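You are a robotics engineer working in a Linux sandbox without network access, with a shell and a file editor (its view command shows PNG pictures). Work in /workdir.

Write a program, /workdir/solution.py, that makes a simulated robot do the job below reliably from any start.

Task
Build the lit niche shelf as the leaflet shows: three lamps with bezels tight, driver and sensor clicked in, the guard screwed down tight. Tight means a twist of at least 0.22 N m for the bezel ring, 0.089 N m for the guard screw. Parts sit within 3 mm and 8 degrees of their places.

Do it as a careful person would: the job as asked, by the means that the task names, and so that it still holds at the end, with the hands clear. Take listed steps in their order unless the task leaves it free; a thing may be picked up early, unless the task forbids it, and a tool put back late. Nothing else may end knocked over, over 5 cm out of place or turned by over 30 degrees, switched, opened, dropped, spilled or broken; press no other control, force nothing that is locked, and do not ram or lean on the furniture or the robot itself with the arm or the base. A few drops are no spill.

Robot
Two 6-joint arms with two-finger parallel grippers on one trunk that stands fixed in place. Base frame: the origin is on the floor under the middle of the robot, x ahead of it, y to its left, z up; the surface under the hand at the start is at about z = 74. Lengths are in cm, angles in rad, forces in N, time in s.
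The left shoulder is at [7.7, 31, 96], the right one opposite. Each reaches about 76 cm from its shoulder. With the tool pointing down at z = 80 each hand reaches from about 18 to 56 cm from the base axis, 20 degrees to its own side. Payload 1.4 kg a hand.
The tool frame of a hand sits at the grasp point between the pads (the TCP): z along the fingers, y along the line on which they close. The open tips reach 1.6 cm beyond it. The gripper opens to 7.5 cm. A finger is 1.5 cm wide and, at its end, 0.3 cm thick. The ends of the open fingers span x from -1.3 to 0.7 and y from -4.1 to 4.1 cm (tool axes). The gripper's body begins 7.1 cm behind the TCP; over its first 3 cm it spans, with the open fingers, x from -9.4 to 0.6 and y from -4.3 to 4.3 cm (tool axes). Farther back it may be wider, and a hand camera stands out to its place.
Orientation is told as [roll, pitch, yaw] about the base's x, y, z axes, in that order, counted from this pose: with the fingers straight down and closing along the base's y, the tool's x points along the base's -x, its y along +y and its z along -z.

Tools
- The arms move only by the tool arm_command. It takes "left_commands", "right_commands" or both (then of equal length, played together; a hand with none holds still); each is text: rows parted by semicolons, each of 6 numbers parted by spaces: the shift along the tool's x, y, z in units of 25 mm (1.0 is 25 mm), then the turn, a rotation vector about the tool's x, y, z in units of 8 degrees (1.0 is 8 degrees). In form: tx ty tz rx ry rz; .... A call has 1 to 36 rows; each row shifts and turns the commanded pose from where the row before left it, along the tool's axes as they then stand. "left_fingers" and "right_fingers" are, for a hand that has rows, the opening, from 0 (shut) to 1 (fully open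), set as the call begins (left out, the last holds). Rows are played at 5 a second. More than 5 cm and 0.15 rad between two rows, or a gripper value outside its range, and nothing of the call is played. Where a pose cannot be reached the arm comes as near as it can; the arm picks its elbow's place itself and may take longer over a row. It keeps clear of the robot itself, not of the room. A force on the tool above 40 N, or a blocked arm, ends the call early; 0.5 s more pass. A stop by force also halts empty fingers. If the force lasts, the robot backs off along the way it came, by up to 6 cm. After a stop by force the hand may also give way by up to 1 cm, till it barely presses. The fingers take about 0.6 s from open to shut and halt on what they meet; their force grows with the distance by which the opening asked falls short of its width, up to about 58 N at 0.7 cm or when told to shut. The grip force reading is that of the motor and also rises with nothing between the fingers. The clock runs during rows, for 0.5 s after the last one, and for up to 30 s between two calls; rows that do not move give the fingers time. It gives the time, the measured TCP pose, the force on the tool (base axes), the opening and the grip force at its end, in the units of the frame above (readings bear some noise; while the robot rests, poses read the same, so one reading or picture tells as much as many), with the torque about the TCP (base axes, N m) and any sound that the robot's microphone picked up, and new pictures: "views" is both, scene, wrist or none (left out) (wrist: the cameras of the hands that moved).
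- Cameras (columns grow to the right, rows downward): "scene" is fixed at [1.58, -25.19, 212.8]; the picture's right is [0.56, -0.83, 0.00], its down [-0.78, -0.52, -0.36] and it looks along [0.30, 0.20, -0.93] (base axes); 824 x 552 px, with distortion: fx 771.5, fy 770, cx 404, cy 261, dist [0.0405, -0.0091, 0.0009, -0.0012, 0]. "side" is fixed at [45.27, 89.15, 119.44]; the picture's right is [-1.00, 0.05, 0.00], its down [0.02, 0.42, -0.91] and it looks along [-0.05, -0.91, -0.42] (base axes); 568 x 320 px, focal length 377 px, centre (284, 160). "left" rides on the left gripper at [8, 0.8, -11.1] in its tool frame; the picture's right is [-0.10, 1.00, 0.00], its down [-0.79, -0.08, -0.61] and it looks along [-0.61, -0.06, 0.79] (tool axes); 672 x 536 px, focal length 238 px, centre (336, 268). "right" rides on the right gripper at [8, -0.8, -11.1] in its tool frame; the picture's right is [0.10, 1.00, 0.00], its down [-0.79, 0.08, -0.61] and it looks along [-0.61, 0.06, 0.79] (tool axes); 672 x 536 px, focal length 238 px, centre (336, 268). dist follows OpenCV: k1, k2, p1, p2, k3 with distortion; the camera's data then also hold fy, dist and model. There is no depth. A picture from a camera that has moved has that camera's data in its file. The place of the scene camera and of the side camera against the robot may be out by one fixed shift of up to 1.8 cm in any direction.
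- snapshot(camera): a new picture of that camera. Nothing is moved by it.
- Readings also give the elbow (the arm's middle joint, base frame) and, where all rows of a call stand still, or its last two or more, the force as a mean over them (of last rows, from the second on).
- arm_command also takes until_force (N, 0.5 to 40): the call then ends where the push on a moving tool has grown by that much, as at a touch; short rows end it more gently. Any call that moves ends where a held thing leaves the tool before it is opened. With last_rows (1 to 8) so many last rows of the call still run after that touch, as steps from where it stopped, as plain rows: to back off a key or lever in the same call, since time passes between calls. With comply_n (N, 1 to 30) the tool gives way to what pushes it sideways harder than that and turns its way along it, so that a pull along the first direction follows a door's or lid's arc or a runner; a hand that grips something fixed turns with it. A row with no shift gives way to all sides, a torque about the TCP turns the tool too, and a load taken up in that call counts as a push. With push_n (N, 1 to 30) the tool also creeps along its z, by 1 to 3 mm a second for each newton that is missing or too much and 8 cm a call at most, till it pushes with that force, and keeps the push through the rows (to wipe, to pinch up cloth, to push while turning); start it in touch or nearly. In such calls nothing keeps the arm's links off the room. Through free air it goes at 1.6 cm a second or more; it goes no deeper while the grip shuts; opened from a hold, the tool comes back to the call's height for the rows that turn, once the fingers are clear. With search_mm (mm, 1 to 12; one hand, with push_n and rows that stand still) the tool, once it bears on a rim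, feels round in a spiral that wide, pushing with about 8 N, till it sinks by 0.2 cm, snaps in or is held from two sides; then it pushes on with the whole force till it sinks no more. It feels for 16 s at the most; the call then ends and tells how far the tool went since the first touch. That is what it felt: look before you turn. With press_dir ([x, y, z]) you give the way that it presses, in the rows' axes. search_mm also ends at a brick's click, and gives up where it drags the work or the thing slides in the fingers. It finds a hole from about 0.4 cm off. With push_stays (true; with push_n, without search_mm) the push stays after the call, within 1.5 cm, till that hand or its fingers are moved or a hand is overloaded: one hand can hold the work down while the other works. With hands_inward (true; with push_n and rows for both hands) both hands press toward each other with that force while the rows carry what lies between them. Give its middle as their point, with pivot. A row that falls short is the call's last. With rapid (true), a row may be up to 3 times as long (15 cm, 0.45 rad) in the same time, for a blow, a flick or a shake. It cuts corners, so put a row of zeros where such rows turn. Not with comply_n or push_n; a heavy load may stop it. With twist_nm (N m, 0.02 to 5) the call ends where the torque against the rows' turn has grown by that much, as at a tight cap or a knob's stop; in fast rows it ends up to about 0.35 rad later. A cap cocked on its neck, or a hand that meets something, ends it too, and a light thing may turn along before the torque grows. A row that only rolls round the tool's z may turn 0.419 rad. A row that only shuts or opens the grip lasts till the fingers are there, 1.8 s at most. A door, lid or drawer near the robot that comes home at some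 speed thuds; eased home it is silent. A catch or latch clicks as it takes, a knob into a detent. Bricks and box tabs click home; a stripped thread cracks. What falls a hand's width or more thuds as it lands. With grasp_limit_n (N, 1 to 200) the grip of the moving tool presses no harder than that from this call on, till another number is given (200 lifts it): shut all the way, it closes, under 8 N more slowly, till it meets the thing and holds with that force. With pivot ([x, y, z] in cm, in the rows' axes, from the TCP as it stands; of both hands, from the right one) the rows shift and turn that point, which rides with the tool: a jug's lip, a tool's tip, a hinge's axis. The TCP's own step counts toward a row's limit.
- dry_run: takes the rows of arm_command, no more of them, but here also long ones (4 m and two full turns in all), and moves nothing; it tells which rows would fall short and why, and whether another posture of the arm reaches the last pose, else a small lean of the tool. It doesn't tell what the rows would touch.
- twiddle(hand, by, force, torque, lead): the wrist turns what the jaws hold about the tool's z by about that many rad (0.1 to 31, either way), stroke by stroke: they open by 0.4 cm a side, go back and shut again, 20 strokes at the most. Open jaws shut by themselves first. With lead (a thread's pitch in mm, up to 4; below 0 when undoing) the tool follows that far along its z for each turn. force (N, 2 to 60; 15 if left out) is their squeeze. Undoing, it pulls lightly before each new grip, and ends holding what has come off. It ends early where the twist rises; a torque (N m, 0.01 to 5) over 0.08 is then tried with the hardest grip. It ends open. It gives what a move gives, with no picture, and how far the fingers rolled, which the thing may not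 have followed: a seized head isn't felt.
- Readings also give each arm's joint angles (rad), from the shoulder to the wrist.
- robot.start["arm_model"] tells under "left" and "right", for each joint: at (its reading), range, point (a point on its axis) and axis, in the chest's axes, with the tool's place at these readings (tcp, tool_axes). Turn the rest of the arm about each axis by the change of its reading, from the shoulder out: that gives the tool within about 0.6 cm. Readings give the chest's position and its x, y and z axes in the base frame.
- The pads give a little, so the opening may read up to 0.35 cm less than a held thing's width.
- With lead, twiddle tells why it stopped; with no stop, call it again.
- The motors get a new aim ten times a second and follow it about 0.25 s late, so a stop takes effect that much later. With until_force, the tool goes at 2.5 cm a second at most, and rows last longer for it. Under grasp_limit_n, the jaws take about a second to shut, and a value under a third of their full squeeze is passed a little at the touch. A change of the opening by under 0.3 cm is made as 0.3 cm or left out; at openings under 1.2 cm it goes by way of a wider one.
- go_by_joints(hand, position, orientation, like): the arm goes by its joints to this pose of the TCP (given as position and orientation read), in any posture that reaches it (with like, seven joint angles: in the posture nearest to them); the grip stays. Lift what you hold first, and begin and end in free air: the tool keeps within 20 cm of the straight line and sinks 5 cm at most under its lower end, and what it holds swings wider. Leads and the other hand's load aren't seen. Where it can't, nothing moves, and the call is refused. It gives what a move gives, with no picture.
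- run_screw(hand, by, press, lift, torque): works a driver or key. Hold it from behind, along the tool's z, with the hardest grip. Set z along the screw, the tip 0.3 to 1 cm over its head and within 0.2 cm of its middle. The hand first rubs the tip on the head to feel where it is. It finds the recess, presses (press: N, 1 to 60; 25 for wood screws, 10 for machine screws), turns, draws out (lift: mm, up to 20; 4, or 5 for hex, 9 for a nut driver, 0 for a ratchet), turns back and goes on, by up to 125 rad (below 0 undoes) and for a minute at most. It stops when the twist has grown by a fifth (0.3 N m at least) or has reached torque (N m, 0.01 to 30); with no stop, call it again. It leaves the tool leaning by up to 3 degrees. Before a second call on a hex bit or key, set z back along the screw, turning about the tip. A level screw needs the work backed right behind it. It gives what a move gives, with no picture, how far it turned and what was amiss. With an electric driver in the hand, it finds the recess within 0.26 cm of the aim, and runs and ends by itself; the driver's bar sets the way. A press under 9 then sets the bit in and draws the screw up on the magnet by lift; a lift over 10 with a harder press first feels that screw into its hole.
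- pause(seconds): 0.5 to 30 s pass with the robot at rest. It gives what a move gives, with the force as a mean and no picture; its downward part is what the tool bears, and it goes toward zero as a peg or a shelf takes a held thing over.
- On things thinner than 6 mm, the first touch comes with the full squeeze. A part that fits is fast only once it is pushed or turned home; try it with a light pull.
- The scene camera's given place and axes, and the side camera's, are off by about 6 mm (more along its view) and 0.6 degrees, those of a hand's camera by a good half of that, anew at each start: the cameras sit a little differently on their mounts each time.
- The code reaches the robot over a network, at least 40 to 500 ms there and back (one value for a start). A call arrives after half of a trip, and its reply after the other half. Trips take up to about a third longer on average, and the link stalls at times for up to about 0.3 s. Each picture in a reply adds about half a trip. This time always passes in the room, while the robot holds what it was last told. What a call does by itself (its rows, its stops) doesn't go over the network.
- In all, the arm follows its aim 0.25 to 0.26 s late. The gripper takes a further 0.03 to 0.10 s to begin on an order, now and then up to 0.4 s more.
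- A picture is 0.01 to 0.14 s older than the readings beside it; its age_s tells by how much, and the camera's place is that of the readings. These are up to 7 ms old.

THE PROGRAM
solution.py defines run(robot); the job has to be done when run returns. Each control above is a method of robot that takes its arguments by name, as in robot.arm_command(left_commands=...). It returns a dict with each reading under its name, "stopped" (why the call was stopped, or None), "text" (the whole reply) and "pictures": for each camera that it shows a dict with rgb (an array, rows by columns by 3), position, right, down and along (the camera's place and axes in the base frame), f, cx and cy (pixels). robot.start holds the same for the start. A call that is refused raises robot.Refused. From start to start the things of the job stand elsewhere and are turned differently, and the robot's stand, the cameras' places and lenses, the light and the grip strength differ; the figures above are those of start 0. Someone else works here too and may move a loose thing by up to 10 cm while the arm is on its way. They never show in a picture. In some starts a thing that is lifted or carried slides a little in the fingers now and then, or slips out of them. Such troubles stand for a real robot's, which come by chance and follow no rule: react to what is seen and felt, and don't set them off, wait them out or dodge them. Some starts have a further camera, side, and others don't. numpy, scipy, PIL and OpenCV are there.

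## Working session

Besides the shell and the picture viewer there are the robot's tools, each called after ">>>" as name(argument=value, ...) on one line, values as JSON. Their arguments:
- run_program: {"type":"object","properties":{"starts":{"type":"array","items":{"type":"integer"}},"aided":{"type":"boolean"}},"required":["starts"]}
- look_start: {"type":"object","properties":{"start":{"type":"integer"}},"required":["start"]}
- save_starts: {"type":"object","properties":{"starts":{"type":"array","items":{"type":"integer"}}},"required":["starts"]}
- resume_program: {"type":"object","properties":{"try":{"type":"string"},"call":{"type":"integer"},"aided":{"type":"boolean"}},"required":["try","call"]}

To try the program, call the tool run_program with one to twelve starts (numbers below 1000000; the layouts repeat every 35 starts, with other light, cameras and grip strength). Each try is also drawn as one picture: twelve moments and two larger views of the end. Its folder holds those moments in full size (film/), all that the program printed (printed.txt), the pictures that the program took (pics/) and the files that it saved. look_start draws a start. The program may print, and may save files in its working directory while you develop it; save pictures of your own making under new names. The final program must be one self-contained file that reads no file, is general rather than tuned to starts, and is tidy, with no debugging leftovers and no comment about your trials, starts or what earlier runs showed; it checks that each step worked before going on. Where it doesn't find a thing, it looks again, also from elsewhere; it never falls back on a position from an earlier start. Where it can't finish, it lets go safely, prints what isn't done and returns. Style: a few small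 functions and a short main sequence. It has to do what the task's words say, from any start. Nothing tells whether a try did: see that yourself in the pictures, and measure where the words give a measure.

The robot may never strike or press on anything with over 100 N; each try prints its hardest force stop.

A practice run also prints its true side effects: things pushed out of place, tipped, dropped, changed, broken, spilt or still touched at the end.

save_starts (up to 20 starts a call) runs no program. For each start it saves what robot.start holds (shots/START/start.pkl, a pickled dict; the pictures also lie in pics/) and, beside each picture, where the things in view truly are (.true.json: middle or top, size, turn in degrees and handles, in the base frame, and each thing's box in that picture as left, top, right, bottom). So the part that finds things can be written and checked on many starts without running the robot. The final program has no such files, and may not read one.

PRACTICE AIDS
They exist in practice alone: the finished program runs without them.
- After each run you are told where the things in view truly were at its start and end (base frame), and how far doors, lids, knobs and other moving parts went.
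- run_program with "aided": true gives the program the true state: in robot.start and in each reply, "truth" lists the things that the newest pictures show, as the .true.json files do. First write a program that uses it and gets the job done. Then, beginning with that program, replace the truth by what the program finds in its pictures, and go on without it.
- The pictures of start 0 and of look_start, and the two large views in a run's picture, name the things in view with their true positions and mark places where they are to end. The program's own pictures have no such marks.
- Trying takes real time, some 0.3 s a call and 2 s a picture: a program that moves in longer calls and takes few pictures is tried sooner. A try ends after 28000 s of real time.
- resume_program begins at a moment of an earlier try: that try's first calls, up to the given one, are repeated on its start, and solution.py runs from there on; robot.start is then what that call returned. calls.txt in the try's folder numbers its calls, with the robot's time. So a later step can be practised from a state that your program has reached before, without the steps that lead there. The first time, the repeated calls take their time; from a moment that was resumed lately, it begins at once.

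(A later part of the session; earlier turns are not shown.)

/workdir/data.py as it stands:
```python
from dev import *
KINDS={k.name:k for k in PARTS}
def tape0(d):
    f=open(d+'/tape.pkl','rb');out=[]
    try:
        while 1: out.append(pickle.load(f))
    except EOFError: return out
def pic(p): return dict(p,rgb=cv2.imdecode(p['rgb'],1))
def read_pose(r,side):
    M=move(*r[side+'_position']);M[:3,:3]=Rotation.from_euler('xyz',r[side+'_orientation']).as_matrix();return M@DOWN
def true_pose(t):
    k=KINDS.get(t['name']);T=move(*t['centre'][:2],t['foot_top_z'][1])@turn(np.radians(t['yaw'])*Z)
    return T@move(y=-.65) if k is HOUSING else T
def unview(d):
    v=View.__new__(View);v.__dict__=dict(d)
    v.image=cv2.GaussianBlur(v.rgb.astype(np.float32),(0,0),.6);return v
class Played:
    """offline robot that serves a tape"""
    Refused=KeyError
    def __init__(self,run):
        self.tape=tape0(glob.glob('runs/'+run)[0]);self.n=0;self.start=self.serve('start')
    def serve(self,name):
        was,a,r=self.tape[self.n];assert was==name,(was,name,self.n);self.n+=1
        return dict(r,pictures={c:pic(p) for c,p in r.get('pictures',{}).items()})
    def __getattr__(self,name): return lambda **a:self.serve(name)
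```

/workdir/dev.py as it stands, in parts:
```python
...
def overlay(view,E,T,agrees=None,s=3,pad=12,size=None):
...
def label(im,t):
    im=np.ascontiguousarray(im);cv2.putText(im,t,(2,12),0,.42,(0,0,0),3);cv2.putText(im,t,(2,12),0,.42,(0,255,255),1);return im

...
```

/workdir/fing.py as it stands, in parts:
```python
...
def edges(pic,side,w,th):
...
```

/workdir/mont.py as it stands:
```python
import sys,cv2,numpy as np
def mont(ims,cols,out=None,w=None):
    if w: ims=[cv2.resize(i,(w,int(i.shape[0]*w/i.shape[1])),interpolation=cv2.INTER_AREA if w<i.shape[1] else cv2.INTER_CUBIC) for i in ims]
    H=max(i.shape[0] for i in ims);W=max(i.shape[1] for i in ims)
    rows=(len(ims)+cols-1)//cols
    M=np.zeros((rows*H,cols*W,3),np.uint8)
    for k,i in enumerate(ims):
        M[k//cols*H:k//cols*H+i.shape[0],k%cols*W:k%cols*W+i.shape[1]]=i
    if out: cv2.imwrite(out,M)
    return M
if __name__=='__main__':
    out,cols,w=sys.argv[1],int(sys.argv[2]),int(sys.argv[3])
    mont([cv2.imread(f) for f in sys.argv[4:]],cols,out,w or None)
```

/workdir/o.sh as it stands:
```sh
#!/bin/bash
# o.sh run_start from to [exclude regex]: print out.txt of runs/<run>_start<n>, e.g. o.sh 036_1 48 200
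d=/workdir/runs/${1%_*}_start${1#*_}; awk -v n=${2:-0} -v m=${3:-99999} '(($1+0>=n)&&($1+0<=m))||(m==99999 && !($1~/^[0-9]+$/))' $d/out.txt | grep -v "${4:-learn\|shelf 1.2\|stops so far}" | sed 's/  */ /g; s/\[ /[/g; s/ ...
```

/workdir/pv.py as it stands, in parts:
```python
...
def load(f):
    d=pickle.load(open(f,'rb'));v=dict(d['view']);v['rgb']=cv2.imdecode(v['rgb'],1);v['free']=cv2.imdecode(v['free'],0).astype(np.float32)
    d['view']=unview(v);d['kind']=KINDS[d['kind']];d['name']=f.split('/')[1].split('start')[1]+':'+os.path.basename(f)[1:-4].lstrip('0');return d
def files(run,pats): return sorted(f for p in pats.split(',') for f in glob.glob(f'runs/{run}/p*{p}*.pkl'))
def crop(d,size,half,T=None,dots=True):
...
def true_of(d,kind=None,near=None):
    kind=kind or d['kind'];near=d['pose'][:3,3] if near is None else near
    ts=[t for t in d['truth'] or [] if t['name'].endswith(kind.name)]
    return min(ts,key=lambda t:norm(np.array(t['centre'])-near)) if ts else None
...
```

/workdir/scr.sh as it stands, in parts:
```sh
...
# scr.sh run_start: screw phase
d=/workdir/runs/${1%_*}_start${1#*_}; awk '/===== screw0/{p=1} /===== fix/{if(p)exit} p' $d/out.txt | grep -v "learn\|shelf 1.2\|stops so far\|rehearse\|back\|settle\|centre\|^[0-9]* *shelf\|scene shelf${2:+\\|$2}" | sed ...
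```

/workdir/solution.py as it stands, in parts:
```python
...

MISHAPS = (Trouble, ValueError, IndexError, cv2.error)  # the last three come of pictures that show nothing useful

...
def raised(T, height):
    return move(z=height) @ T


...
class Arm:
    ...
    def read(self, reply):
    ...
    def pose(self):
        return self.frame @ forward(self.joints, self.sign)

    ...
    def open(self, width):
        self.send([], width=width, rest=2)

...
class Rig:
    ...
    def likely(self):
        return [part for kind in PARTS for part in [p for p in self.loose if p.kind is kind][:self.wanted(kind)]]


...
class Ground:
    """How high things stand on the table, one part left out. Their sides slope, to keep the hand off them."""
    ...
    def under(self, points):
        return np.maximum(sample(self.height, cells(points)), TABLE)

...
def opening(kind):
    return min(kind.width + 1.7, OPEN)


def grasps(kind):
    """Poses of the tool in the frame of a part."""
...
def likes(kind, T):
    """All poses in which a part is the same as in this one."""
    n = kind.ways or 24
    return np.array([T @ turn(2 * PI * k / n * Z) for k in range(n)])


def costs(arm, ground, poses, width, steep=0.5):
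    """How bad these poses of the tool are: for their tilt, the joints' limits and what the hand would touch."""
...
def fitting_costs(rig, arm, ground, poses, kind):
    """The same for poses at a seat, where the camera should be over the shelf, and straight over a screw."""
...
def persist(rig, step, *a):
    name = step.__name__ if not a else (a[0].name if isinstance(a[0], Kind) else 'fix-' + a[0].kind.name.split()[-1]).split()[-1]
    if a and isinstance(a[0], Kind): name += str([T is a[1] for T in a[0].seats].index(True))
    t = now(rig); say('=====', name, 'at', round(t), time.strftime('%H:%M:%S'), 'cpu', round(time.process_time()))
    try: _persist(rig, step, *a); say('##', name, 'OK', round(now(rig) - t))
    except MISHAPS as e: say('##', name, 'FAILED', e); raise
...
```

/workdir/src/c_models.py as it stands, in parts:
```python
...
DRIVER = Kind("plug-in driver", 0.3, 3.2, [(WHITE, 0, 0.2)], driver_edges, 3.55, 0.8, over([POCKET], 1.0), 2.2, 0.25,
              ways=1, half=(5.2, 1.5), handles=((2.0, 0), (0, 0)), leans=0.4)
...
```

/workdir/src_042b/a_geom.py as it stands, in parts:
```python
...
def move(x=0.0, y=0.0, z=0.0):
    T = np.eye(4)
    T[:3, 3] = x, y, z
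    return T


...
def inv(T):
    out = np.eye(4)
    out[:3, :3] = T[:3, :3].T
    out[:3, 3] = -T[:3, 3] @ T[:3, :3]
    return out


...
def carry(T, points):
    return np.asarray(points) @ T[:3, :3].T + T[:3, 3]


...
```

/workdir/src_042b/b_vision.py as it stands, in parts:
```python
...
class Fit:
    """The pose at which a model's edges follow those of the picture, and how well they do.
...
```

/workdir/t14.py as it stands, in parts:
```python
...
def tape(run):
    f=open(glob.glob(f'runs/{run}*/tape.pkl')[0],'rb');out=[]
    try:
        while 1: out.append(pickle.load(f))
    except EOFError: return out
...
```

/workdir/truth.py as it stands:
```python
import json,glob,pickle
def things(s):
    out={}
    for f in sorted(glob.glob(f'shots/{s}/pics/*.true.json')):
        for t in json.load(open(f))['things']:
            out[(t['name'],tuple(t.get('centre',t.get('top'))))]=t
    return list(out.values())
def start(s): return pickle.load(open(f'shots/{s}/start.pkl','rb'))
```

```bash
cd /workdir; cat dev.py | head -20; cat > t92.py <<'E'
from pv import *
import sys
kind=KINDS[sys.argv[1]]; H=kind.height
for run in sys.argv[2:]:
  for f in files(run,'sight_'+sys.argv[1].split()[-1]):
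    d=load(f); view,hand,before=d['view'],d['hand'],d['pose']
    t=true_of(d); h=t['foot_top_z'][1]-t['foot_top_z'][0]
    axes=move(); axes[:3,:3]=np.c_[np.cross(hand[:3,1],before[:3,2]),hand[:3,1],before[:3,2]]
    out=[]
    for deep,roll,tip,sc in ((.06,.012,.008,.006),(.1,.012,.04,.006),(.15,.012,.1,.006),(.15,.012,.1,.002)):
        fit=Fit(view,kind.edges,before,[.3,.06,deep,roll,tip,.02],(4,3,2,2),axes=axes,scale=sc)
        T=fit.pose; out.append('%5.1f x%5.1f z%5.1f s%3.0f'%(np.degrees(T[2,0]),(T-before)[:3,3]@T[:3,0]*10,(T-before)[2,3]*10,fit.score))
    print(d['name'][:8].ljust(8),'true %4.1f prior %5.1f |'%(np.degrees((h-H)/2/(kind.half[0]+kind.radius)),np.degrees(before[2,0])),' | '.join(out))
E
python3 t92.py "plug-in driver" 043_start11 043_start24 043_start5 043_start22 043_start0 043_start7 043_start13 043_start34
```

```text
# offline helpers: exec the sources
import glob,pickle,sys,json
for _f in sorted(glob.glob('/workdir/src/[a-x]_*.py')): exec(compile(open(_f).read(),_f,'exec'))
from mont import mont
from truth import things,start
np.set_printoptions(precision=3,suppress=True,linewidth=190)
def overlay(view,E,T,agrees=None,s=3,pad=12,size=None):
    u=view.project(carry(T,E[:,:3]));H,W=view.rgb.shape[:2]
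    x0,y0=np.clip(u.min(0)-pad,0,[W-20,H-20]).astype(int);x1,y1=np.clip(u.max(0)+pad,[x0+20,y0+20],[W,H]).astype(int)
    if size: s=size/max(x1-x0,y1-y0)
    im=cv2.resize(view.rgb[y0:y1,x0:x1,::-1],None,fx=s,fy=s,interpolation=cv2.INTER_CUBIC)
    for i,v in enumerate(u):
        c=(0,255,0) if agrees is None or agrees[i] else (0,0,255)
        if abs(v).max()<3000: cv2.circle(im,tuple(np.round(((v-[x0,y0]+.5)*s-.5)*16).astype(int)),14,c,-1,cv2.LINE_AA,4)
    return im
def label(im,t):
    im=np.ascontiguousarray(im);cv2.putText(im,t,(2,12),0,.42,(0,0,0),3);cv2.putText(im,t,(2,12),0,.42,(0,255,255),1);return im

LOG=[]
def trace(*a): LOG.append(a)
11:204_s true  3.6 prior   0.2 |   1.4 x  0.0 z  0.3 s 57 |   2.5 x -0.2 z  0.0 s 60 |   2.6 x -0.2 z  0.0 s 60 |   2.6 x -0.2 z  0.0 s 60
11:208_s true  2.1 prior   0.1 |   0.7 x -0.2 z  0.1 s 60 |   1.3 x -0.2 z -0.0 s 61 |   1.3 x -0.2 z -0.1 s 61 |   1.3 x -0.2 z -0.1 s 61
11:211_s true  2.6 prior   0.3 |   1.1 x -0.1 z  0.1 s 59 |   2.3 x -0.3 z -0.4 s 61 |   2.4 x -0.3 z -0.5 s 61 |   2.4 x -0.2 z -0.6 s 61
11:215_s true  2.6 prior   0.1 |   0.7 x -0.1 z -0.1 s 60 |   1.4 x -0.1 z -0.5 s 61 |   1.5 x -0.1 z -0.7 s 61 |   1.5 x -0.0 z -0.8 s 61
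11:218_s true  2.6 prior   0.1 |   0.8 x -0.0 z -0.0 s 58 |   2.3 x -0.3 z -0.7 s 61 |   2.3 x -0.3 z -0.9 s 62 |   2.3 x -0.2 z -1.1 s 61
24:225_s true  0.0 prior   0.3 |   0.5 x  2.6 z  0.9 s 49 |   0.4 x  2.2 z  1.6 s 50 |   0.4 x  2.0 z  2.0 s 50 |   0.5 x  1.7 z  2.3 s 50
24:228_s true  2.1 prior   0.2 |   0.2 x -0.1 z  0.1 s 51 |   0.2 x -0.1 z  0.2 s 51 |   0.1 x -0.1 z  0.3 s 51 |   0.1 x -0.2 z  0.4 s 50
24:231_s true  1.0 prior   0.7 |   2.1 x  0.6 z  0.3 s 50 |   2.7 x  0.5 z  0.0 s 52 |   2.8 x  0.6 z -0.0 s 52 |   2.8 x  0.5 z  0.0 s 52
24:235_s true  1.0 prior  -0.3 |   0.3 x -0.2 z -0.0 s 51 |   0.5 x -0.1 z -0.2 s 52 |   0.5 x -0.1 z -0.3 s 52 |   0.5 x -0.1 z -0.3 s 51
24:238_s true  0.5 prior   0.3 |   1.0 x  0.3 z  0.0 s 52 |   1.2 x  0.2 z -0.1 s 52 |   1.3 x  0.3 z -0.2 s 52 |   1.3 x  0.3 z -0.3 s 52
24:242_s true  0.5 prior   0.5 |   0.7 x -0.0 z -0.1 s 52 |   0.8 x  0.0 z -0.2 s 52 |   0.8 x  0.0 z -0.3 s 52 |   0.9 x  0.1 z -0.4 s 52
24:245_s true  0.0 prior   0.1 |   0.9 x  0.4 z  0.0 s 52 |   1.4 x  0.4 z -0.2 s 53 |   1.5 x  0.4 z -0.3 s 53 |   1.4 x  0.5 z -0.4 s 53
5:205_si true  0.0 prior  -0.1 |  -0.5 x  2.2 z  1.3 s 54 |   0.2 x  0.5 z  2.5 s 58 |   0.1 x  0.2 z  3.2 s 59 |   0.1 x -0.1 z  3.7 s 59
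5:209_si true  0.0 prior   0.2 |   0.2 x  0.0 z  0.0 s 60 |   0.1 x  0.0 z  0.1 s 60 |   0.1 x  0.0 z  0.1 s 60 |   0.1 x -0.0 z  0.1 s 60
5:211_si true  0.0 prior  -0.2 |  -0.3 x  0.4 z  0.1 s 59 |  -0.4 x  0.4 z  0.1 s 59 |  -0.4 x  0.3 z  0.2 s 59 |  -0.4 x  0.3 z  0.1 s 59
22:202_s true  0.5 prior   0.1 |   0.2 x -0.1 z  0.7 s 59 |   0.1 x -0.3 z  1.2 s 60 |   0.1 x -0.5 z  1.6 s 60 |   0.1 x -0.6 z  1.9 s 60
22:204_s true  0.5 prior   0.5 |   0.4 x -0.2 z  0.5 s 60 |   0.4 x -0.3 z  0.8 s 59 |   0.4 x -0.4 z  1.0 s 60 |   0.4 x -0.5 z  1.3 s 60
22:206_s true  0.0 prior  -0.0 |  -0.3 x  0.7 z  0.3 s 60 |  -0.5 x  0.6 z  0.4 s 61 |  -0.6 x  0.5 z  0.6 s 61 |  -0.6 x  0.5 z  0.7 s 61
0:211_si true  0.0 prior  -0.0 |   0.5 x  0.7 z  0.5 s 59 |   0.7 x  0.5 z  0.7 s 59 |   0.7 x  0.4 z  0.9 s 59 |   0.7 x  0.4 z  1.1 s 59
0:215_si true -0.5 prior   0.1 |   0.2 x -0.0 z  0.2 s 60 |   0.2 x -0.1 z  0.4 s 60 |   0.3 x -0.2 z  0.6 s 60 |   0.2 x -0.2 z  0.7 s 60
0:217_si true  0.0 prior   0.3 |   0.1 x  0.5 z  0.1 s 61 |  -0.1 x  0.5 z  0.3 s 61 |  -0.1 x  0.5 z  0.4 s 62 |  -0.2 x  0.4 z  0.4 s 61
7:209_si true  0.5 prior   0.0 |   0.4 x  0.3 z  1.0 s 60 |   0.5 x  0.0 z  1.7 s 60 |   0.5 x -0.1 z  2.1 s 60 |   0.5 x -0.3 z  2.5 s 60
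7:213_si true  0.5 prior   0.1 |   0.1 x -0.2 z  0.6 s 60 |   0.1 x -0.4 z  1.0 s 60 |   0.1 x -0.5 z  1.3 s 61 |   0.1 x -0.6 z  1.6 s 61
7:215_si true  0.0 prior   0.2 |   0.1 x  0.0 z  0.4 s 61 |   0.0 x -0.1 z  0.7 s 62 |  -0.0 x -0.1 z  0.8 s 62 |  -0.0 x -0.2 z  1.0 s 62
13:205_s true  0.5 prior   0.1 |   0.7 x -0.4 z  0.4 s 60 |   0.9 x -0.6 z  0.5 s 59 |   1.0 x -0.6 z  0.6 s 59 |   0.9 x -0.7 z  0.7 s 59
13:208_s true  0.5 prior   0.4 |   0.5 x -0.1 z  0.2 s 59 |   0.6 x -0.2 z  0.3 s 59 |   0.6 x -0.2 z  0.3 s 59 |   0.6 x -0.2 z  0.4 s 59
13:210_s true -0.5 prior  -0.0 |  -0.2 x  0.6 z  0.1 s 60 |  -0.3 x  0.6 z  0.1 s 60 |  -0.4 x  0.6 z  0.2 s 60 |  -0.3 x  0.6 z  0.2 s 59
34:422_s true  0.5 prior   0.2 |   0.8 x  1.2 z  0.8 s 60 |   1.0 x  1.0 z  1.3 s 60 |   0.9 x  0.8 z  1.6 s 60 |   1.0 x  0.7 z  1.9 s 60
34:424_s true  0.0 prior   0.6 |   0.7 x -0.2 z  0.5 s 60 |   0.7 x -0.4 z  0.7 s 60 |   0.7 x -0.5 z  0.9 s 60 |   0.7 x -0.6 z  1.1 s 60
34:426_s true  0.0 prior   0.2 |   0.1 x  0.6 z  0.2 s 60 |  -0.2 x  0.5 z  0.4 s 61 |  -0.2 x  0.5 z  0.5 s 61 |  -0.1 x  0.4 z  0.6 s 61
```

```bash
cd /workdir; rm -f v/a.png; python3 - <<'E'
from pv import *
ims=[]
for f in ['043_start24/p0217_hover','043_start24/p0228_sight','043_start11/p0208_sight','043_start5/p0205_sight']:
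    d=load(glob.glob('runs/'+f+'*')[0]);v=d['view'];T=d['pose']
    E=DRIVER.edges(carry(inv(T),v.eye))
    ims.append(label(overlay(v,E,T,size=520,pad=25),d['name']))
mont(ims,4,'v/a.png')
E
./o.sh 043_24 212 232 'learn\|shelf 1' 120; sed -n 55,112p src/c_models.py
```

```text
 213 examine plug-in driver right [48.7 -15.9 76.5] 0.91 [0.3 -0.1 0.] tilt 0.0
 213 plan plug-in driver [49. -16. 78.1] tilt 0.0 right direct 0.6 best 0.6 take 0.4 hand tilt 0.0 None
 215 track plug-in driver 0.97 [-0.1 0. -0.] tilt 0.0
 216 rehearse [-0.3 0.2 1.8 0.1 -0.3 0.1]
 217 track plug-in driver 0.98 [-0.1 0.2 -0.] tilt 0.0
 218 lowered [0.7 -0.4 2. 0.1 -0.3 -0.4]
 221 shut 3.53 27.8
 225 load True 0.87 55 [2.2 -0.1 -3.1 0.4 -2.4 0.3]
 226 rehearse [1.1 -0.7 -3.1 0. 0.2 -0.1]
 227 rehearse [-0.1 -0.4 0.8 0.2 0.3 -0.4]
 228 load False 0.87 55 [0.1 -0. -0.1 -0. 0. 0.]
 229 off seat [0.4 1.2 11.6] [-0.2 -0.5 -0.2]
 231 load False 0.87 55 [-0.8 -0.1 -0.3 0.2 -1.3 -0.1]
 231 off seat [0.6 2.9 11.6] [-0.8 -2.1 -0.3]
 232 rehearse [0.2 1.9 2.7 0.6 -0. -0.2]
def shelf_edges():
    rows = [arc(c, 2.635, LIGHTER) for c in LAMPS] + [arc(c + KEY, 0.315, LIGHTER, 8) for c in LAMPS]
    rows += [arc(c, 0.21, LIGHTER, 8) for c in SCREW_HOLES] + [arc(SENSOR_HOLE, 0.81, LIGHTER, 16)]
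    rows += [rectangle(POCKET, 5.535, 1.84, LIGHTER), rectangle([0, 0, 0], 15, 8.5, BLUER - 0.7 * X, 1.0, 0.5)]
    for s in (-1, 1):
        h = 0.155 * s
        rows += [line([a, 1.5 + h, 0], [b, 1.5 + h, 0], s * Y, -BLUER) for a, b in ((-9.2, -0.5), (0.5, 9.1))]
        rows += [line([x + h, a, 0], [x + h, b, 0], s * X, -BLUER, 0.3) for x, a, b in
                 ((-9.6, 0.1, 1.2), (0, 0.1, 1.2), (0, 1.8, 2.8), (9.6, 0.1, 1.2), (10.8, 1.8, 3.7))]
    return np.vstack(rows)


SHELF_EDGES = shelf_edges()


# ---------------------------------------------------------------- shapes of the parts; each has its top at z = 0

def housing_edges(eye):
    tab = [line([0.6 * s, 3.0, -1], [0.6 * s, 4.1, -1], s * X, -PALER, 0.14) for s in (-1, 1)]
    tab.append(line([-0.45, 4.2, -1], [0.45, 4.2, -1], Y, -PALER, 0.14))
    flange = arc([0, 0, -1], 2.88, -PALER, 48, PI / 2 + 0.25, 2.5 * PI - 0.25)
    return np.vstack([arc([0, 0, 0], 2.115, LIGHTER, 44), unhidden(np.vstack([flange] + tab), eye, move(), 0, 2.6)])


def module_edges(eye):
    marks = [rectangle([1.412 * s, 0, 0.01], 0.3, 0.11, LIGHTER, 0.12, 0.05) for s in (-1, 1)]
    return np.vstack([arc([0, 0, 0], 2.092, -PALER, 44), arc([0, 0, 0.03], 0.875, BLUER, 24)] + marks)


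def diffuser_edges(eye):
    return arc([0, 0, 0], 2.41, -PALER, 64)


def bezel_edges(eye):
    facing = np.arctan2(eye[1], eye[0])
    return np.vstack([drum(eye, 2.815, 0, -2.28, LIGHTER, 60), arc([0, 0, 0], 2.03, -LIGHTER, 16, facing - 1, facing + 1)])


def sensor_edges(eye):
    if eye[2] > 0:
        return np.vstack([arc([0, 0, -0.06], 1.07, -PALER, 28), arc([0, 0, 0.02], 0.375, -BLUER + X, 20)])
    flange = unhidden(arc([0, 0, -1.0], 1.05, -PALER, 28), eye, move(z=-1.0), 0, 0.85, 1.2)
    return np.r_[flange, arc([0, 0, -2.2], 0.76, -LIGHTER, 24)]


def driver_edges(eye):
    return np.vstack([rectangle([0, 0, 0], 5.545, 1.82, -PALER), rectangle([3.73, 0, 0], 0.8, 0.4, BLUER, 0.15, 0.08)])


def guard_edges(eye):
    top = rectangle([0, 0, 0], 5.85, 2.12, -PALER)
    top = top[abs(top[:, 1]) > 1.1]
    wall = ((eye - top[:, :3]) * top[:, 6:9]).sum(1) > 2
    foot = placed(move(z=-1.3), top[wall])
    top[wall, 9:], foot[:, 9:] = -LIGHTER, LIGHTER
    rows = [top, foot]
    for s in (-1, 1):
        rows += [line([x + 0.12 * s, -1.1, 0], [x + 0.12 * s, 1.1, 0], s * X, LIGHTER, 0.7) for x in span(4, 0.8)]
```

View /workdir/v/a.png

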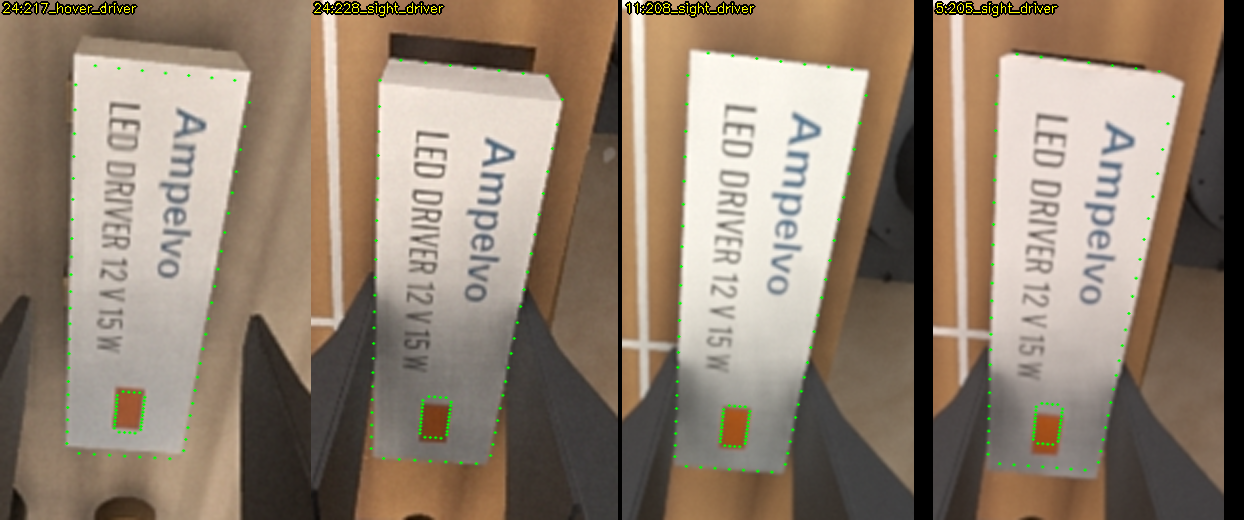

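```bash
cd /workdir; cp -r src src_043; cp solution.py runs/sol_043.py; cat > rp.py <<'E'
# offline replay of a taped run with the solution that ran; stops at a call and gives the live frames
import sys,os,pickle,glob,cv2,numpy as np
class Halt(BaseException): pass
def replay(sol,run,stop,hook=None):
    os.makedirs('/tmp/rp',exist_ok=True); os.chdir('/tmp/rp')
    G={'__name__':'sol'}; exec(compile(open('/workdir/runs/'+sol).read(),sol,'exec'),G)
    f=open(f'/workdir/runs/{run}/tape.pkl','rb')
    class P:
        Refused=KeyError; n=0
        def __init__(s): s.start=s.serve('start')
        def serve(s,name):
            if s.n>stop: raise Halt()
            was,a,r=pickle.load(f); assert was==name,(was,name,s.n); s.n+=1
            return dict(r,pictures={c:dict(p,rgb=cv2.imdecode(p['rgb'],1)) for c,p in r.get('pictures',{}).items()})
        def __getattr__(s,name): return lambda **a:s.serve(name)
    class T:
        def __init__(s,robot): s.robot=robot; s.start=robot.start; s.Refused=KeyError
        def __getattr__(s,name):
            def call(**a):
                r=getattr(s.robot,name)(**a); G['_calls'][0]+=1; return r
            return call
    G['Tape']=T; tr=G['trace']; G['trace']=lambda w,*a: None if w=='picture' else tr(w,*a)
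    if hook: hook(G)
    try: G['run'](P())
    except Halt: pass
    os.chdir('/workdir'); return G,G['RIG'][0]
E
tail -8 solution.py; cat > t93.py <<'E'
from rp import *
A=[]
def hook(G):
    p=G['plan']
    def plan(rig,part,seat):
        if G['_calls'][0]>=252: A.append((part,seat)); raise Halt()
        return p(rig,part,seat)
    G['plan']=plan
G,rig=replay('sol_043.py','043_start11',260,hook); globals().update({k:v for k,v in G.items() if k[0]!='_'})
part,seat=A[0]; g=Ground(rig,part); holds=grasps(DRIVER); hands=part.pose@holds
print([np.sort(costs(a,g,hands,opening(DRIVER)))[:3] for a in rig.arms])
ends=likes(DRIVER,raised(seat,.25))[:,None]@holds
print([np.sort(fitting_costs(rig,a,g,ends,DRIVER).min(0))[:3] for a in rig.arms])
print([(p.kind.name,p.middle) for p in rig.likely()])
print(g.under(carry(seat,[[x,2.5,0] for x in range(-5,6)])),g.under(carry(seat,[[x,-2.5,0] for x in range(-5,6)])))
E
time python3 t93.py
```

```text
        except Trouble as e: say('   TROUBLE exp', e); recover(rig)


_run = run
def run(robot):
    try: _run(Tape(robot))
    except Exception:
        say(traceback.format_exc()); print('EXC')
[array([13.5, 15.1, 17.8]), array([ 9.2, 11.7, 13.1])]
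[array([inf, inf, inf]), array([inf, inf, inf])]
[('lamp housing', array([42. , 30.5, 76.2])), ('lamp housing', array([41.7, 39.4, 76.2])), ('lamp housing', array([42. , 21.3, 76.2])), ('light module', array([52.4, 30.8, 76.1])), ('light module', array([52.2, 40. , 76.1])), ('light module', array([37.5, 47.6, 75.2])), ('diffuser', array([63.4, 23.6, 75.5])), ('diffuser', array([60.6, 30.9, 75.5])), ('diffuser', array([64.9, 39.4, 75.5])), ('bezel ring', array([ 42.5, -30.4,  76. ])), ('bezel ring', array([ 41.2, -21.4,  76. ])), ('bezel ring', array([ 40.5, -44.6,  75.1])), ('touch sensor', array([ 49.9, -43.1,  76. ])), ('plug-in driver', array([32.9, -4. , 78.4])), ('driver guard', array([ 57.1, -24.8,  75.5])), ('guard screw', array([ 77.3, -35.3,  73.6])), ('guard screw', array([31.3,  1.2, 76.4]))]
[79.5 79.5 79.5 79.5 79.5 79.5 79.5 79.5 79.5 79.5 79.5] [78.2 78.2 78.2 78.2 78.2 78.2 78.2 78.2 78.2 78.2 78.2]
real	1m6.114s
user	1m5.347s
sys	0m0.570s
```

```bash
cd /workdir; ./o.sh 043_5 350 462 'learn\|shelf 1\|rehearse\|settle\|scene\|track' 150
```

```text
 351 examine guard screw right [58.5 -42.3 74.5] 0.48 [0.1 0. 0.8] tilt 80.0
 351 plan guard screw [59.3 -41.7 75.5] tilt 80.0 right direct inf best 9.8 take 0.8 hand tilt 22.0 (array([50.2, -14.1, 74.5]), np.float64(80.0))
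 359 touch [0.4 0.3 -0.7] [0.9 -1.3 -0.3]
 361 shut 0.78 42.2
 374 examine guard screw right [50.3 -15.1 74.3] 0.54 [0.1 -0.1 -0.1] tilt 80.0
 374 plan guard screw [50.4 -14.3 74.4] tilt 80.0 left direct 4.6 best 4.6 take 3.2 hand tilt 50.0 None
 384 touch [0. -1.7 -1.4] [1.7 1. 0.5]
 386 shut 0.8 40.6
 390 load 0.46 [0.8 0.2 0.6]
 390 TROUBLE the guard screw has moved in the fingers
 407 examine guard screw right [33.3 -23.4 74.2] 0.48 [0.1 -0.3 0.2] tilt 80.0
 407 plan guard screw [33.1 -22.8 74.6] tilt 80.0 right direct 10.9 best 8.3 take 0.0 hand tilt 2.0 (array([33.3, -25. , 74.5]), np.float64(80.0))
 415 touch [0.2 -0.5 -1.2] [-0.5 -0.3 -1.6]
 417 shut 0.79 41.9
 430 examine guard screw right [33.8 -25.7 74.2] 0.46 [-0.2 -0. 0.1] tilt 80.0
 430 plan guard screw [33.2 -25. 74.5] tilt 80.0 left direct 4.2 best 4.2 take 2.3 hand tilt 44.0 None
 441 touch [2. -4.2 -4.3] [-2.3 5. 0.4]
 442 touch [0.1 -0.3 -0.3] [-0.1 0.4 0.4]
 444 shut 0.79 41.9
 447 load 0.96 [1.9 -0.1 1.5]
 450 load 0.89 [-0. 0. -0.]
 452 load 0.93 [-0. 0. -0.]
 452 off seat [-4.3 1. -0.9] [-0.2 -0.4 -0.1]
 453 side [2.9 0.5]
 457 load 0.95 [0. -0. 0.]
 459 load 0.96 [0.2 -0.5 0.2]
 459 off seat [1.9 -2.4 -2.5] [0.3 -0. -0.1]
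 460 ! 1128.9 left ['heard: thud, thud', 'stopped in row 4 (left hand): the held thing left the tool; the commanded pose is now the measured one']
 460 TROUBLE the left arm was stopped: stopped in row 4 (left hand): the held thing left the tool; the commanded pose is now the measured one
```

```bash
cd /workdir; ./o.sh 043_15 262 440 'learn\|shelf 1\|rehearse\|settle\|scene\|track\|load\|off seat' 150
```

```text
 264 examine guard screw right [76.1 -29.3 73.6] 0.56 [-0.1 -0.2 0.8] tilt 80.0
 264 plan guard screw [75.3 -28.9 74.6] tilt 80.0 left direct inf best inf take inf hand tilt 148.0 None
 264 shove right [77.8 -29.6 75.3] [-6.7 -0.9 0.] -23.6 tilt 54.0 lean 45.0
 267 shove down [1.7 -1.1 5.3]
 268 shove end 0 [6.1 0.6 -0.4] [0.8, 0.4, 1.0]
 276 examine guard screw right [71.7 -30. 74.4] 0.57 [1.1 0.1 0.1] tilt 80.0
 276 plan guard screw [72.1 -29.5 74.7] tilt 80.0 right direct inf best 17.4 take 5.9 hand tilt 48.0 (array([47.8, -20.2, 75.4]), np.float64(80.0))
 284 touch [1.9 0.7 -1.5] [0.1 -1.4 1.7]
 288 shut 0.78 39.8
 301 examine guard screw right [48.6 -19.7 75.3] 0.65 [0.3 0.1 0.2] tilt 80.0
 301 plan guard screw [48.2 -20.1 75.6] tilt 80.0 right direct 4.2 best 4.2 take 2.3 hand tilt 44.0 None
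 309 touch [0.6 0.4 -0.6] [1.9 0. 0.3]
 313 shut 0.78 41.5
 322 side [3.5 -0.]
 327 ! 797.9 right ['stopped in row 16 (right hand): the held thing left the tool; the commanded pose is now the measured one']
 327 TROUBLE the right arm was stopped: stopped in row 16 (right hand): the held thing left the tool; the commanded pose is now the measured one
 328 ! 799.1 right ['heard: thud, thud']
 336 examine guard screw right [28.8 -9.3 77.7] 0.22 [-0.7 2. -0.5] tilt 80.0
 340 examine guard screw left [39.8 32.6 74.5] 0.23 [-3.2 -0.8 1.1] tilt 0.0
 342 examine guard screw left [80.7 21.5 73.6] 0.08 [-2.1 3. 0.7] tilt 80.0
 344 examine guard screw left [28.8 53.6 73.6] 0.08 [2.8 -1.9 0.7] tilt 80.0
 346 examine guard screw left [29.4 50.7 73.6] 0.1 [-0.5 2.3 0.7] tilt 80.0
 350 examine guard screw left [71.2 27.9 73.6] 0.42 [-1.7 -0.1 1.] tilt 80.0
 355 check driver guard [-1. 0.5 0.] -0.5973860541735121 [0.2 -0.1 -0.]
 355 plan guard screw [70.3 28.3 74.7] tilt 80.0 left direct inf best 32.0 take 21.8 hand tilt 40.0 (array([45.2, 3.4, 74.5]), np.float64(80.0))
 355 shove left [71.4 28.3 75.5] [-6.7 -0.9 0.] -25.8 tilt 46.0 lean 21.0
 360 shove down [1.5 0.1 5.7]
 361 shove end 0 [7.9 0.4 -0.4] [2.6, 0.8, 0.2]
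 369 examine guard screw left [65.4 27.3 74.6] 0.37 [2.9 -0.2 0.2] tilt 0.0
 373 examine guard screw left [68.5 27.7 74.6] 0.34 [0.4 -0.4 0.4] tilt 80.0
 379 examine guard screw right [28.8 -9.3 77.7] 0.34 [-1.5 -0.8 4.1] tilt 80.0
 383 examine guard screw left [80.7 21.5 73.6] 0.28 [2.1 -1.4 0.7] tilt 80.0
 385 examine guard screw left [39.8 32.6 74.5] 0.29 [-2.9 1.2 1.2] tilt 0.0
 387 examine guard screw left [29.4 50.7 73.6] 0.12 [-0.4 2.2 0.8] tilt 80.0
 389 examine guard screw left [28.8 53.6 73.6] 0.08 [2.1 -3.2 0.6] tilt 80.0
 395 examine guard screw right [46.4 -35.7 74.5] 0.66 [0.3 0.4 0.8] tilt 80.0
 395 plan guard screw [46.1 -35.8 75.5] tilt 80.0 right direct 4.2 best 4.2 take 2.3 hand tilt 44.0 None
 403 touch [0.4 0.3 -0.4] [1.6 -1.3 0.4]
 407 shut 0.81 39.3
 416 side [4.7 -0.3]
 422 side [2.6 -1.]
 427 check guard screw [0.8 -0.2 0.] 0.0356281349012022 [-0. -0. 0.]
 427 ## screw0 OK 400
 427 ===== screw1 at 1031 07:59:18 cpu 94
 434 examine guard screw left [65.4 27.3 74.6] 0.39 [2.6 -0.2 0.8] tilt 80.0
 434 plan guard screw [68.8 27.3 75.6] tilt 80.0 left direct inf best 12.4 take 1.8 hand tilt 34.0 (array([51.5, 27.6, 75.4]), np.float64(80.0))
 436 TROUBLE the guard screw is not where it was
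```

```bash
cd /workdir; for s in 0 5 7 13 15 19 20 22 31 34; do echo "== $s"; awk '/===== screw0/{p=1} /===== fix-screw/{exit} p' runs/043_start$s/out.txt | grep "off seat\|check guard s\|side \|TROUBLE\|shut" | sed 's/  */ /g; s/\[ /[/g; s/ \]/]/g' | awk '/shut/{printf "\n%s G%s", $1, $3; next} /off seat/{printf " T%s,%s,%s", $4,$5,$6; next} / side /{printf " side%s,%s", $3,$4; next} /check/{printf " CHECK%s,%s", $5,$6; next} {printf " !%s %s %s %s", $(NF-3),$(NF-2),$(NF-1),$NF}' | grep "T\[\|moved" ; done
```

```text
== 0
356 G0.78 T[3.1,4.9,1.5] side[4.1,-0.5] T[0.3,0.,-1.4] side[0.9,-0.3] CHECK[0.2,-0.3
423 G0.78 T[-4.1,2.6,2.3] side[2.2,0.3] T[-0.4,-0.7,-0.4] side[1.9,0.5] CHECK[0.1,0.4
== 5
300 G0.79 T[2.1,-3.6,0.4] side[8.4,-2.2] T[-0.3,-0.3,-2.3] side[1.3,-0.3] CHECK[-0.1,-0.2
386 G0.8 !moved in the fingers
444 G0.79 T[-4.3,1.,-0.9] side[2.9,0.5] T[1.9,-2.4,-2.5] !now the measured one !screw is in sight !screw is in sight !";".join(rows[first:first + 36])}, **options)
== 7
313 G0.78 T[2.1,4.,2.4] side[6.2,-0.4] T[-0.9,2.,2.1] T[-0.1,0.4,-0.5] side[1.3,-0.4] CHECK[-0.1,0.5 !beside the guard screw
461 G0.8 T[-4.8,0.4,2.9] side[3.6,-0.1] T[0.1,0.3,0.5] side[1.,-0.2] CHECK[0.2,0.3
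== 13
303 G0.78 T[1.6,4.6,1.8] side[5.,-0.3] T[0.3,-0.1,-1.9] side[0.9,-0.1] CHECK[0.2,-0.6
360 G0.78 T[1.3,5.3,3.2] side[7.4,-1.7] T[0.7,0.6,-1.1] side[1.8,-0.2] CHECK[0.6,0.5
== 15
313 G0.78 T[1.8,4.8,0.5] side[3.5,-0.] !now the measured one
407 G0.81 T[2.9,3.7,0.3] side[4.7,-0.3] T[-2.,0.9,-2.] side[2.6,-1.] CHECK[0.8,-0.2 !not where it was !screw is in sight !hand reaches far enough !not where it was !screw is in sight !screw is in sight
== 19
304 G0.81 T[4.4,3.2,0.9] side[3.3,-0.8] T[-0.2,-0.1,-1.8] side[1.2,-0.4] CHECK[-0.2,-0.3
402 G0.82 T[15.,-6.8,0.6] side[8.8,0.3] T[-1.1,-0.6,1.3] !moved in the fingers !beside the guard screw
671 G0.77 T[-5.,1.3,2.1] side[2.8,-0.1] T[-0.2,0.5,-0.3] side[1.4,0.] CHECK[-0.,0.3
== 20
336 G0.8 T[2.2,5.5,3.7] side[6.9,-0.5] T[-0.3,-0.5,-0.1] side[1.1,-0.5] CHECK[-0.3,-0.8
434 G0.8 T[-3.6,2.4,2.5] side[4.1,0.] T[0.5,0.2,-0.6] side[0.8,-0.1] CHECK[0.3,0.3
== 22
314 G0.8 T[5.1,3.,1.7] side[4.7,0.] T[-2.,1.1,0.8] T[-0.6,0.7,0.8] T[0.1,-0.5,0.8] T[-0.3,2.5,-1.4] side[2.2,-0.2] CHECK[0.3,2.3 !does not sit right
426 G0.78 T[5.1,2.3,9.1] side[1.2,-0.4] T[1.4,5.1,14.6] T[-0.1,4.,14.1] !moved in the fingers
478 G0.8 T[5.5,2.3,9.2] side[1.3,-0.6] T[0.9,6.8,10.] T[0.3,4.6,14.1] !moved in the fingers !beside the guard screw
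577 G0.78 T[6.4,3.1,7.4] side[1.7,-0.4] T[6.7,-1.7,4.8] side[1.9,-0.5] CHECK[0.2,-0.3 !not where it was !screw is in sight sideside,* !";".join(rows[first:first + 36])}, **options)
== 31
310 G0.8 T[2.6,2.9,1.2] side[4.2,-0.4] T[13.1,4.4,-1.2] side[2.7,-1.4] CHECK[-0.9,-7.2 !does not sit right
366 G0.8 T[2.5,4.1,0.6] side[6.5,0.1] T[0.1,-0.1,0.8] T[-0.3,-0.5,0.8] T[1.,0.7,-1.5] side[1.1,-0.3] CHECK[0.9,0.4 !hand reaches far enough !not where it was !hand reaches far enough !not where it was !not where it was !not where it was
== 34
498 G0.8 T[3.6,4.,3.5] side[2.5,-0.2] T[0.2,0.5,1.1] side[1.6,-0.7] CHECK[0.2,0.6 !beside the guard screw
709 G0.8 T[-4.1,0.5,-0.6] side[4.1,0.3] T[0.3,-0.3,-2.7] side[1.3,0.] CHECK[0.2,-0.
```

```bash
cd /workdir; ./o.sh 043_22 343 412 'learn\|shelf 1\|rehearse\|settle\|scene\|track\|load' 150; echo; ./o.sh 043_31 392 860 'learn\|shelf 1\|rehearse\|settle\|scene\|load' 150 | awk '!/examine/ || $(NF-5)>0.3' | head -70
```

```text
 343 side [2.2 -0.2]
 348 check guard screw [0.3 2.3 0.] 0.007686006929787936 [-0. -0. -0.]
 348 TROUBLE the guard screw does not sit right
 359 examine guard screw right [33.3 -9.6 77.5] 0.47 [4.5 2.2 -3.2] tilt 80.0
 363 examine guard screw right [76.1 -37.3 73.6] 0.63 [0.2 0.6 1.2] tilt 80.0
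 366 check driver guard [-0.2 0.5 0.] -0.4949895360587675 [-0.2 0. 0.]
 366 plan guard screw [76. -37.5 75.] tilt 80.0 left direct inf best inf take inf hand tilt 148.0 None
 366 shove right [78.3 -37.5 75.1] [-6.7 0.9 0.] -22.1 tilt 54.0 lean 54.0
 369 shove down [2.5 -0.6 8.]
 370 shove end 0 [10.1 -1.4 9.2] [1.7, 0.2, 1.2]
 371 shove end 1.0 [-3.4 0.6 1.4] [2.6, 0.3, 0.5]
 379 examine guard screw right [71.2 -36. 74.8] 0.46 [2.9 -0.8 -0.3] tilt 80.0
 379 plan guard screw [74.5 -37.6 74.7] tilt 80.0 right direct inf best 17.9 take 6.4 hand tilt 48.0 (array([32.8, -28.7, 74.5]), np.float64(80.0))
 379 shove right [73.8 -39.3 75.4] [-2.6 6.3 0.] -12.4 tilt 46.0 lean -38.0
 382 shove down [2.3 -1. 8.2]
 383 shove end 0 [8.6 -7.4 3.2] [3.8, -0.6, 1.3]
 384 shove end 1.0 [5.3 0.6 2.9] [2.7, -0.9, 1.1]
 392 examine guard screw right [72.4 -32.5 74.5] 0.52 [-0.6 0.1 -0.1] tilt 80.0
 392 plan guard screw [72.4 -33. 74.6] tilt 80.0 right direct inf best 16.1 take 5.5 hand tilt 42.0 (array([52.1, -25. , 75.4]), np.float64(80.0))
 400 touch [6.5 0.7 -5.3] [-5.4 -1.5 1.6]
 401 touch [0.4 0. -0.3] [0.5 -1.6 1.6]
 403 shut 0.29 59.9

 392 side [1.1 -0.3]
 397 track guard screw 0.76 [0.1 0. 0.] tilt 0.0
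 397 check guard screw [0.9 0.4 0.] 0.049721863936298405 [0. -0. 0.]
 397 ## screw0 OK 227
 397 ===== screw1 at 926 08:05:10 cpu 82
 414 examine guard screw right [44.1 -33.2 74.5] 0.41 [0.1 -0.5 1.4] tilt 0.0
 438 examine guard screw left [32.4 14. 76.4] 0.46 [-3. 1.3 -0.9] tilt 0.0
 603 examine guard screw right [44.6 -33.4 74.5] 0.42 [-0.8 -0.3 2.] tilt 0.0
 627 examine guard screw left [32.4 13.1 76.4] 0.42 [-3.1 2.2 -0.8] tilt 0.0
 649 examine guard screw left [30.4 14.5 76.4] 0.48 [-1.1 0.9 -0.8] tilt 0.0
 649 plan guard screw [29.3 15.4 76.5] tilt 0.0 left direct 27.3 best 27.3 take 25.5 hand tilt 24.0 None
 649 TROUBLE no hand reaches far enough
 670 examine guard screw right [44.1 -33.2 74.5] 0.35 [0.2 -0.6 2.1] tilt 180.0
 694 examine guard screw left [31.9 4.6 76.4] 0.42 [-1.4 2.2 1.] tilt 0.0
 698 examine guard screw left [32.4 14. 76.4] 0.36 [-3. 1.4 -0.8] tilt 0.0
 723 examine guard screw right [29.5 -5.5 77.3] 0.44 [-0.6 -1.1 3.] tilt 0.0
 785 examine guard screw right [32.2 -22.5 74.5] 0.44 [1.6 3.1 2.5] tilt 80.0
 785 plan guard screw [33.1 -18.9 77.2] tilt 80.0 left direct 8.9 best 8.9 take 7.0 hand tilt 44.0 None
 789 track guard screw 0.04 [0.4 0.6 -0.1] tilt 80.0
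 789 TROUBLE the guard screw is not where it was
 803 examine guard screw right [29.5 -5.5 77.3] 0.57 [-1.3 -0.5 0.5] tilt 0.0
 815 examine guard screw right [44.1 -33.2 74.5] 0.39 [-0.3 -0.2 2.9] tilt 180.0
 841 examine guard screw left [32.4 14. 76.4] 0.4 [-3. 1.4 -0.7] tilt 0.0
 845 examine guard screw left [31.4 15.5 76.4] 0.48 [-2.1 -0.1 -0.7] tilt 0.0
 845 plan guard screw [29.3 15.4 76.6] tilt 0.0 left direct 23.3 best 23.3 take 21.5 hand tilt 24.0 None
 845 TROUBLE no hand reaches far enough
 858 examine guard screw right [29.5 -5.5 77.3] 0.62 [-1.2 -0.5 0.4] tilt 0.0
```

```bash
cd /workdir; rm -f v/a.png; python3 - <<'E'
from pv import *
ims=[]
for f,h in [('043_start22/p0329',40),('043_start22/p0342',40),('043_start22/p0348',40),('043_start22/p0357',90),('043_start22/p0359',90),('043_start31/p0327',40),('043_start31/p0331',40),('043_start31/p0858',70),('043_start31/p0414',70),('043_start31/p0649',70)]:
    g=glob.glob('runs/'+f+'*')
    if g: ims.append(crop(load(g[0]),250,h))
    else: print('no',f)
mont(ims,5,'v/a.png')
E
./o.sh 043_31 270 368 'learn\|shelf 1\|rehearse\|settle\|scene\|track\|load' 150
```

```text
no 043_start31/p0327
 274 lowered [-0.3 -0.6 -0.2 0.3 0.1 0.2]
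 276 shut 4.26 29.8
 284 off seat [-0.2 1.2 0.6] [-0.1 -0.2 -0.3]
 285 off seat [-0.6 0.8 0.4] [-0.2 -0.2 -0.2]
 289 check driver guard [-0.7 1.1 0.] 0.3557558769988134 [0.1 0.3 -0.4]
 289 ## guard0 OK 55
 289 ===== screw0 at 699 07:56:54 cpu 67
 294 examine guard screw left [47.7 52.5 73.6] 0.21 [-1.8 -3. 1.] tilt 0.0
 300 examine guard screw right [61.7 -32.2 73.6] 0.5 [0.5 -0.2 0.8] tilt 80.0
 300 plan guard screw [61.3 -32.2 74.5] tilt 80.0 right direct 4.2 best 4.2 take 2.3 hand tilt 44.0 None
 308 touch [0.9 -0.1 -0.8] [0.5 -1.8 0.4]
 310 shut 0.8 41.6
 318 off seat [2.6 2.9 1.2] [0.1 -0.3 -0.1]
 319 side [4.2 -0.4]
 325 off seat [13.1 4.4 -1.2] [-0.6 0.1 1.7]
 326 side [2.7 -1.4]
 331 check guard screw [-0.9 -7.2 0.] -0.11283356514937282 [-0. -0. 0.]
 331 TROUBLE the guard screw does not sit right
 340 examine guard screw right [29.5 -5.5 77.3] 0.29 [-0.8 0.6 0.3] tilt 0.0
 344 examine guard screw left [47.7 52.5 73.6] 0.09 [-0.4 -1.4 0.7] tilt 80.0
 350 examine guard screw right [54. -40.6 73.6] 0.55 [0.9 -0.6 0.5] tilt 80.0
 355 check driver guard [-0.9 1.2 0.] -0.22370082245615208 [0.1 0. 0.2]
 355 plan guard screw [54.5 -40.4 74.3] tilt 80.0 right direct 4.5 best 4.5 take 2.6 hand tilt 44.0 None
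 364 touch [0.4 -0.6 -0.7] [0.2 0.5 0.5]
 366 shut 0.8 42.1
```

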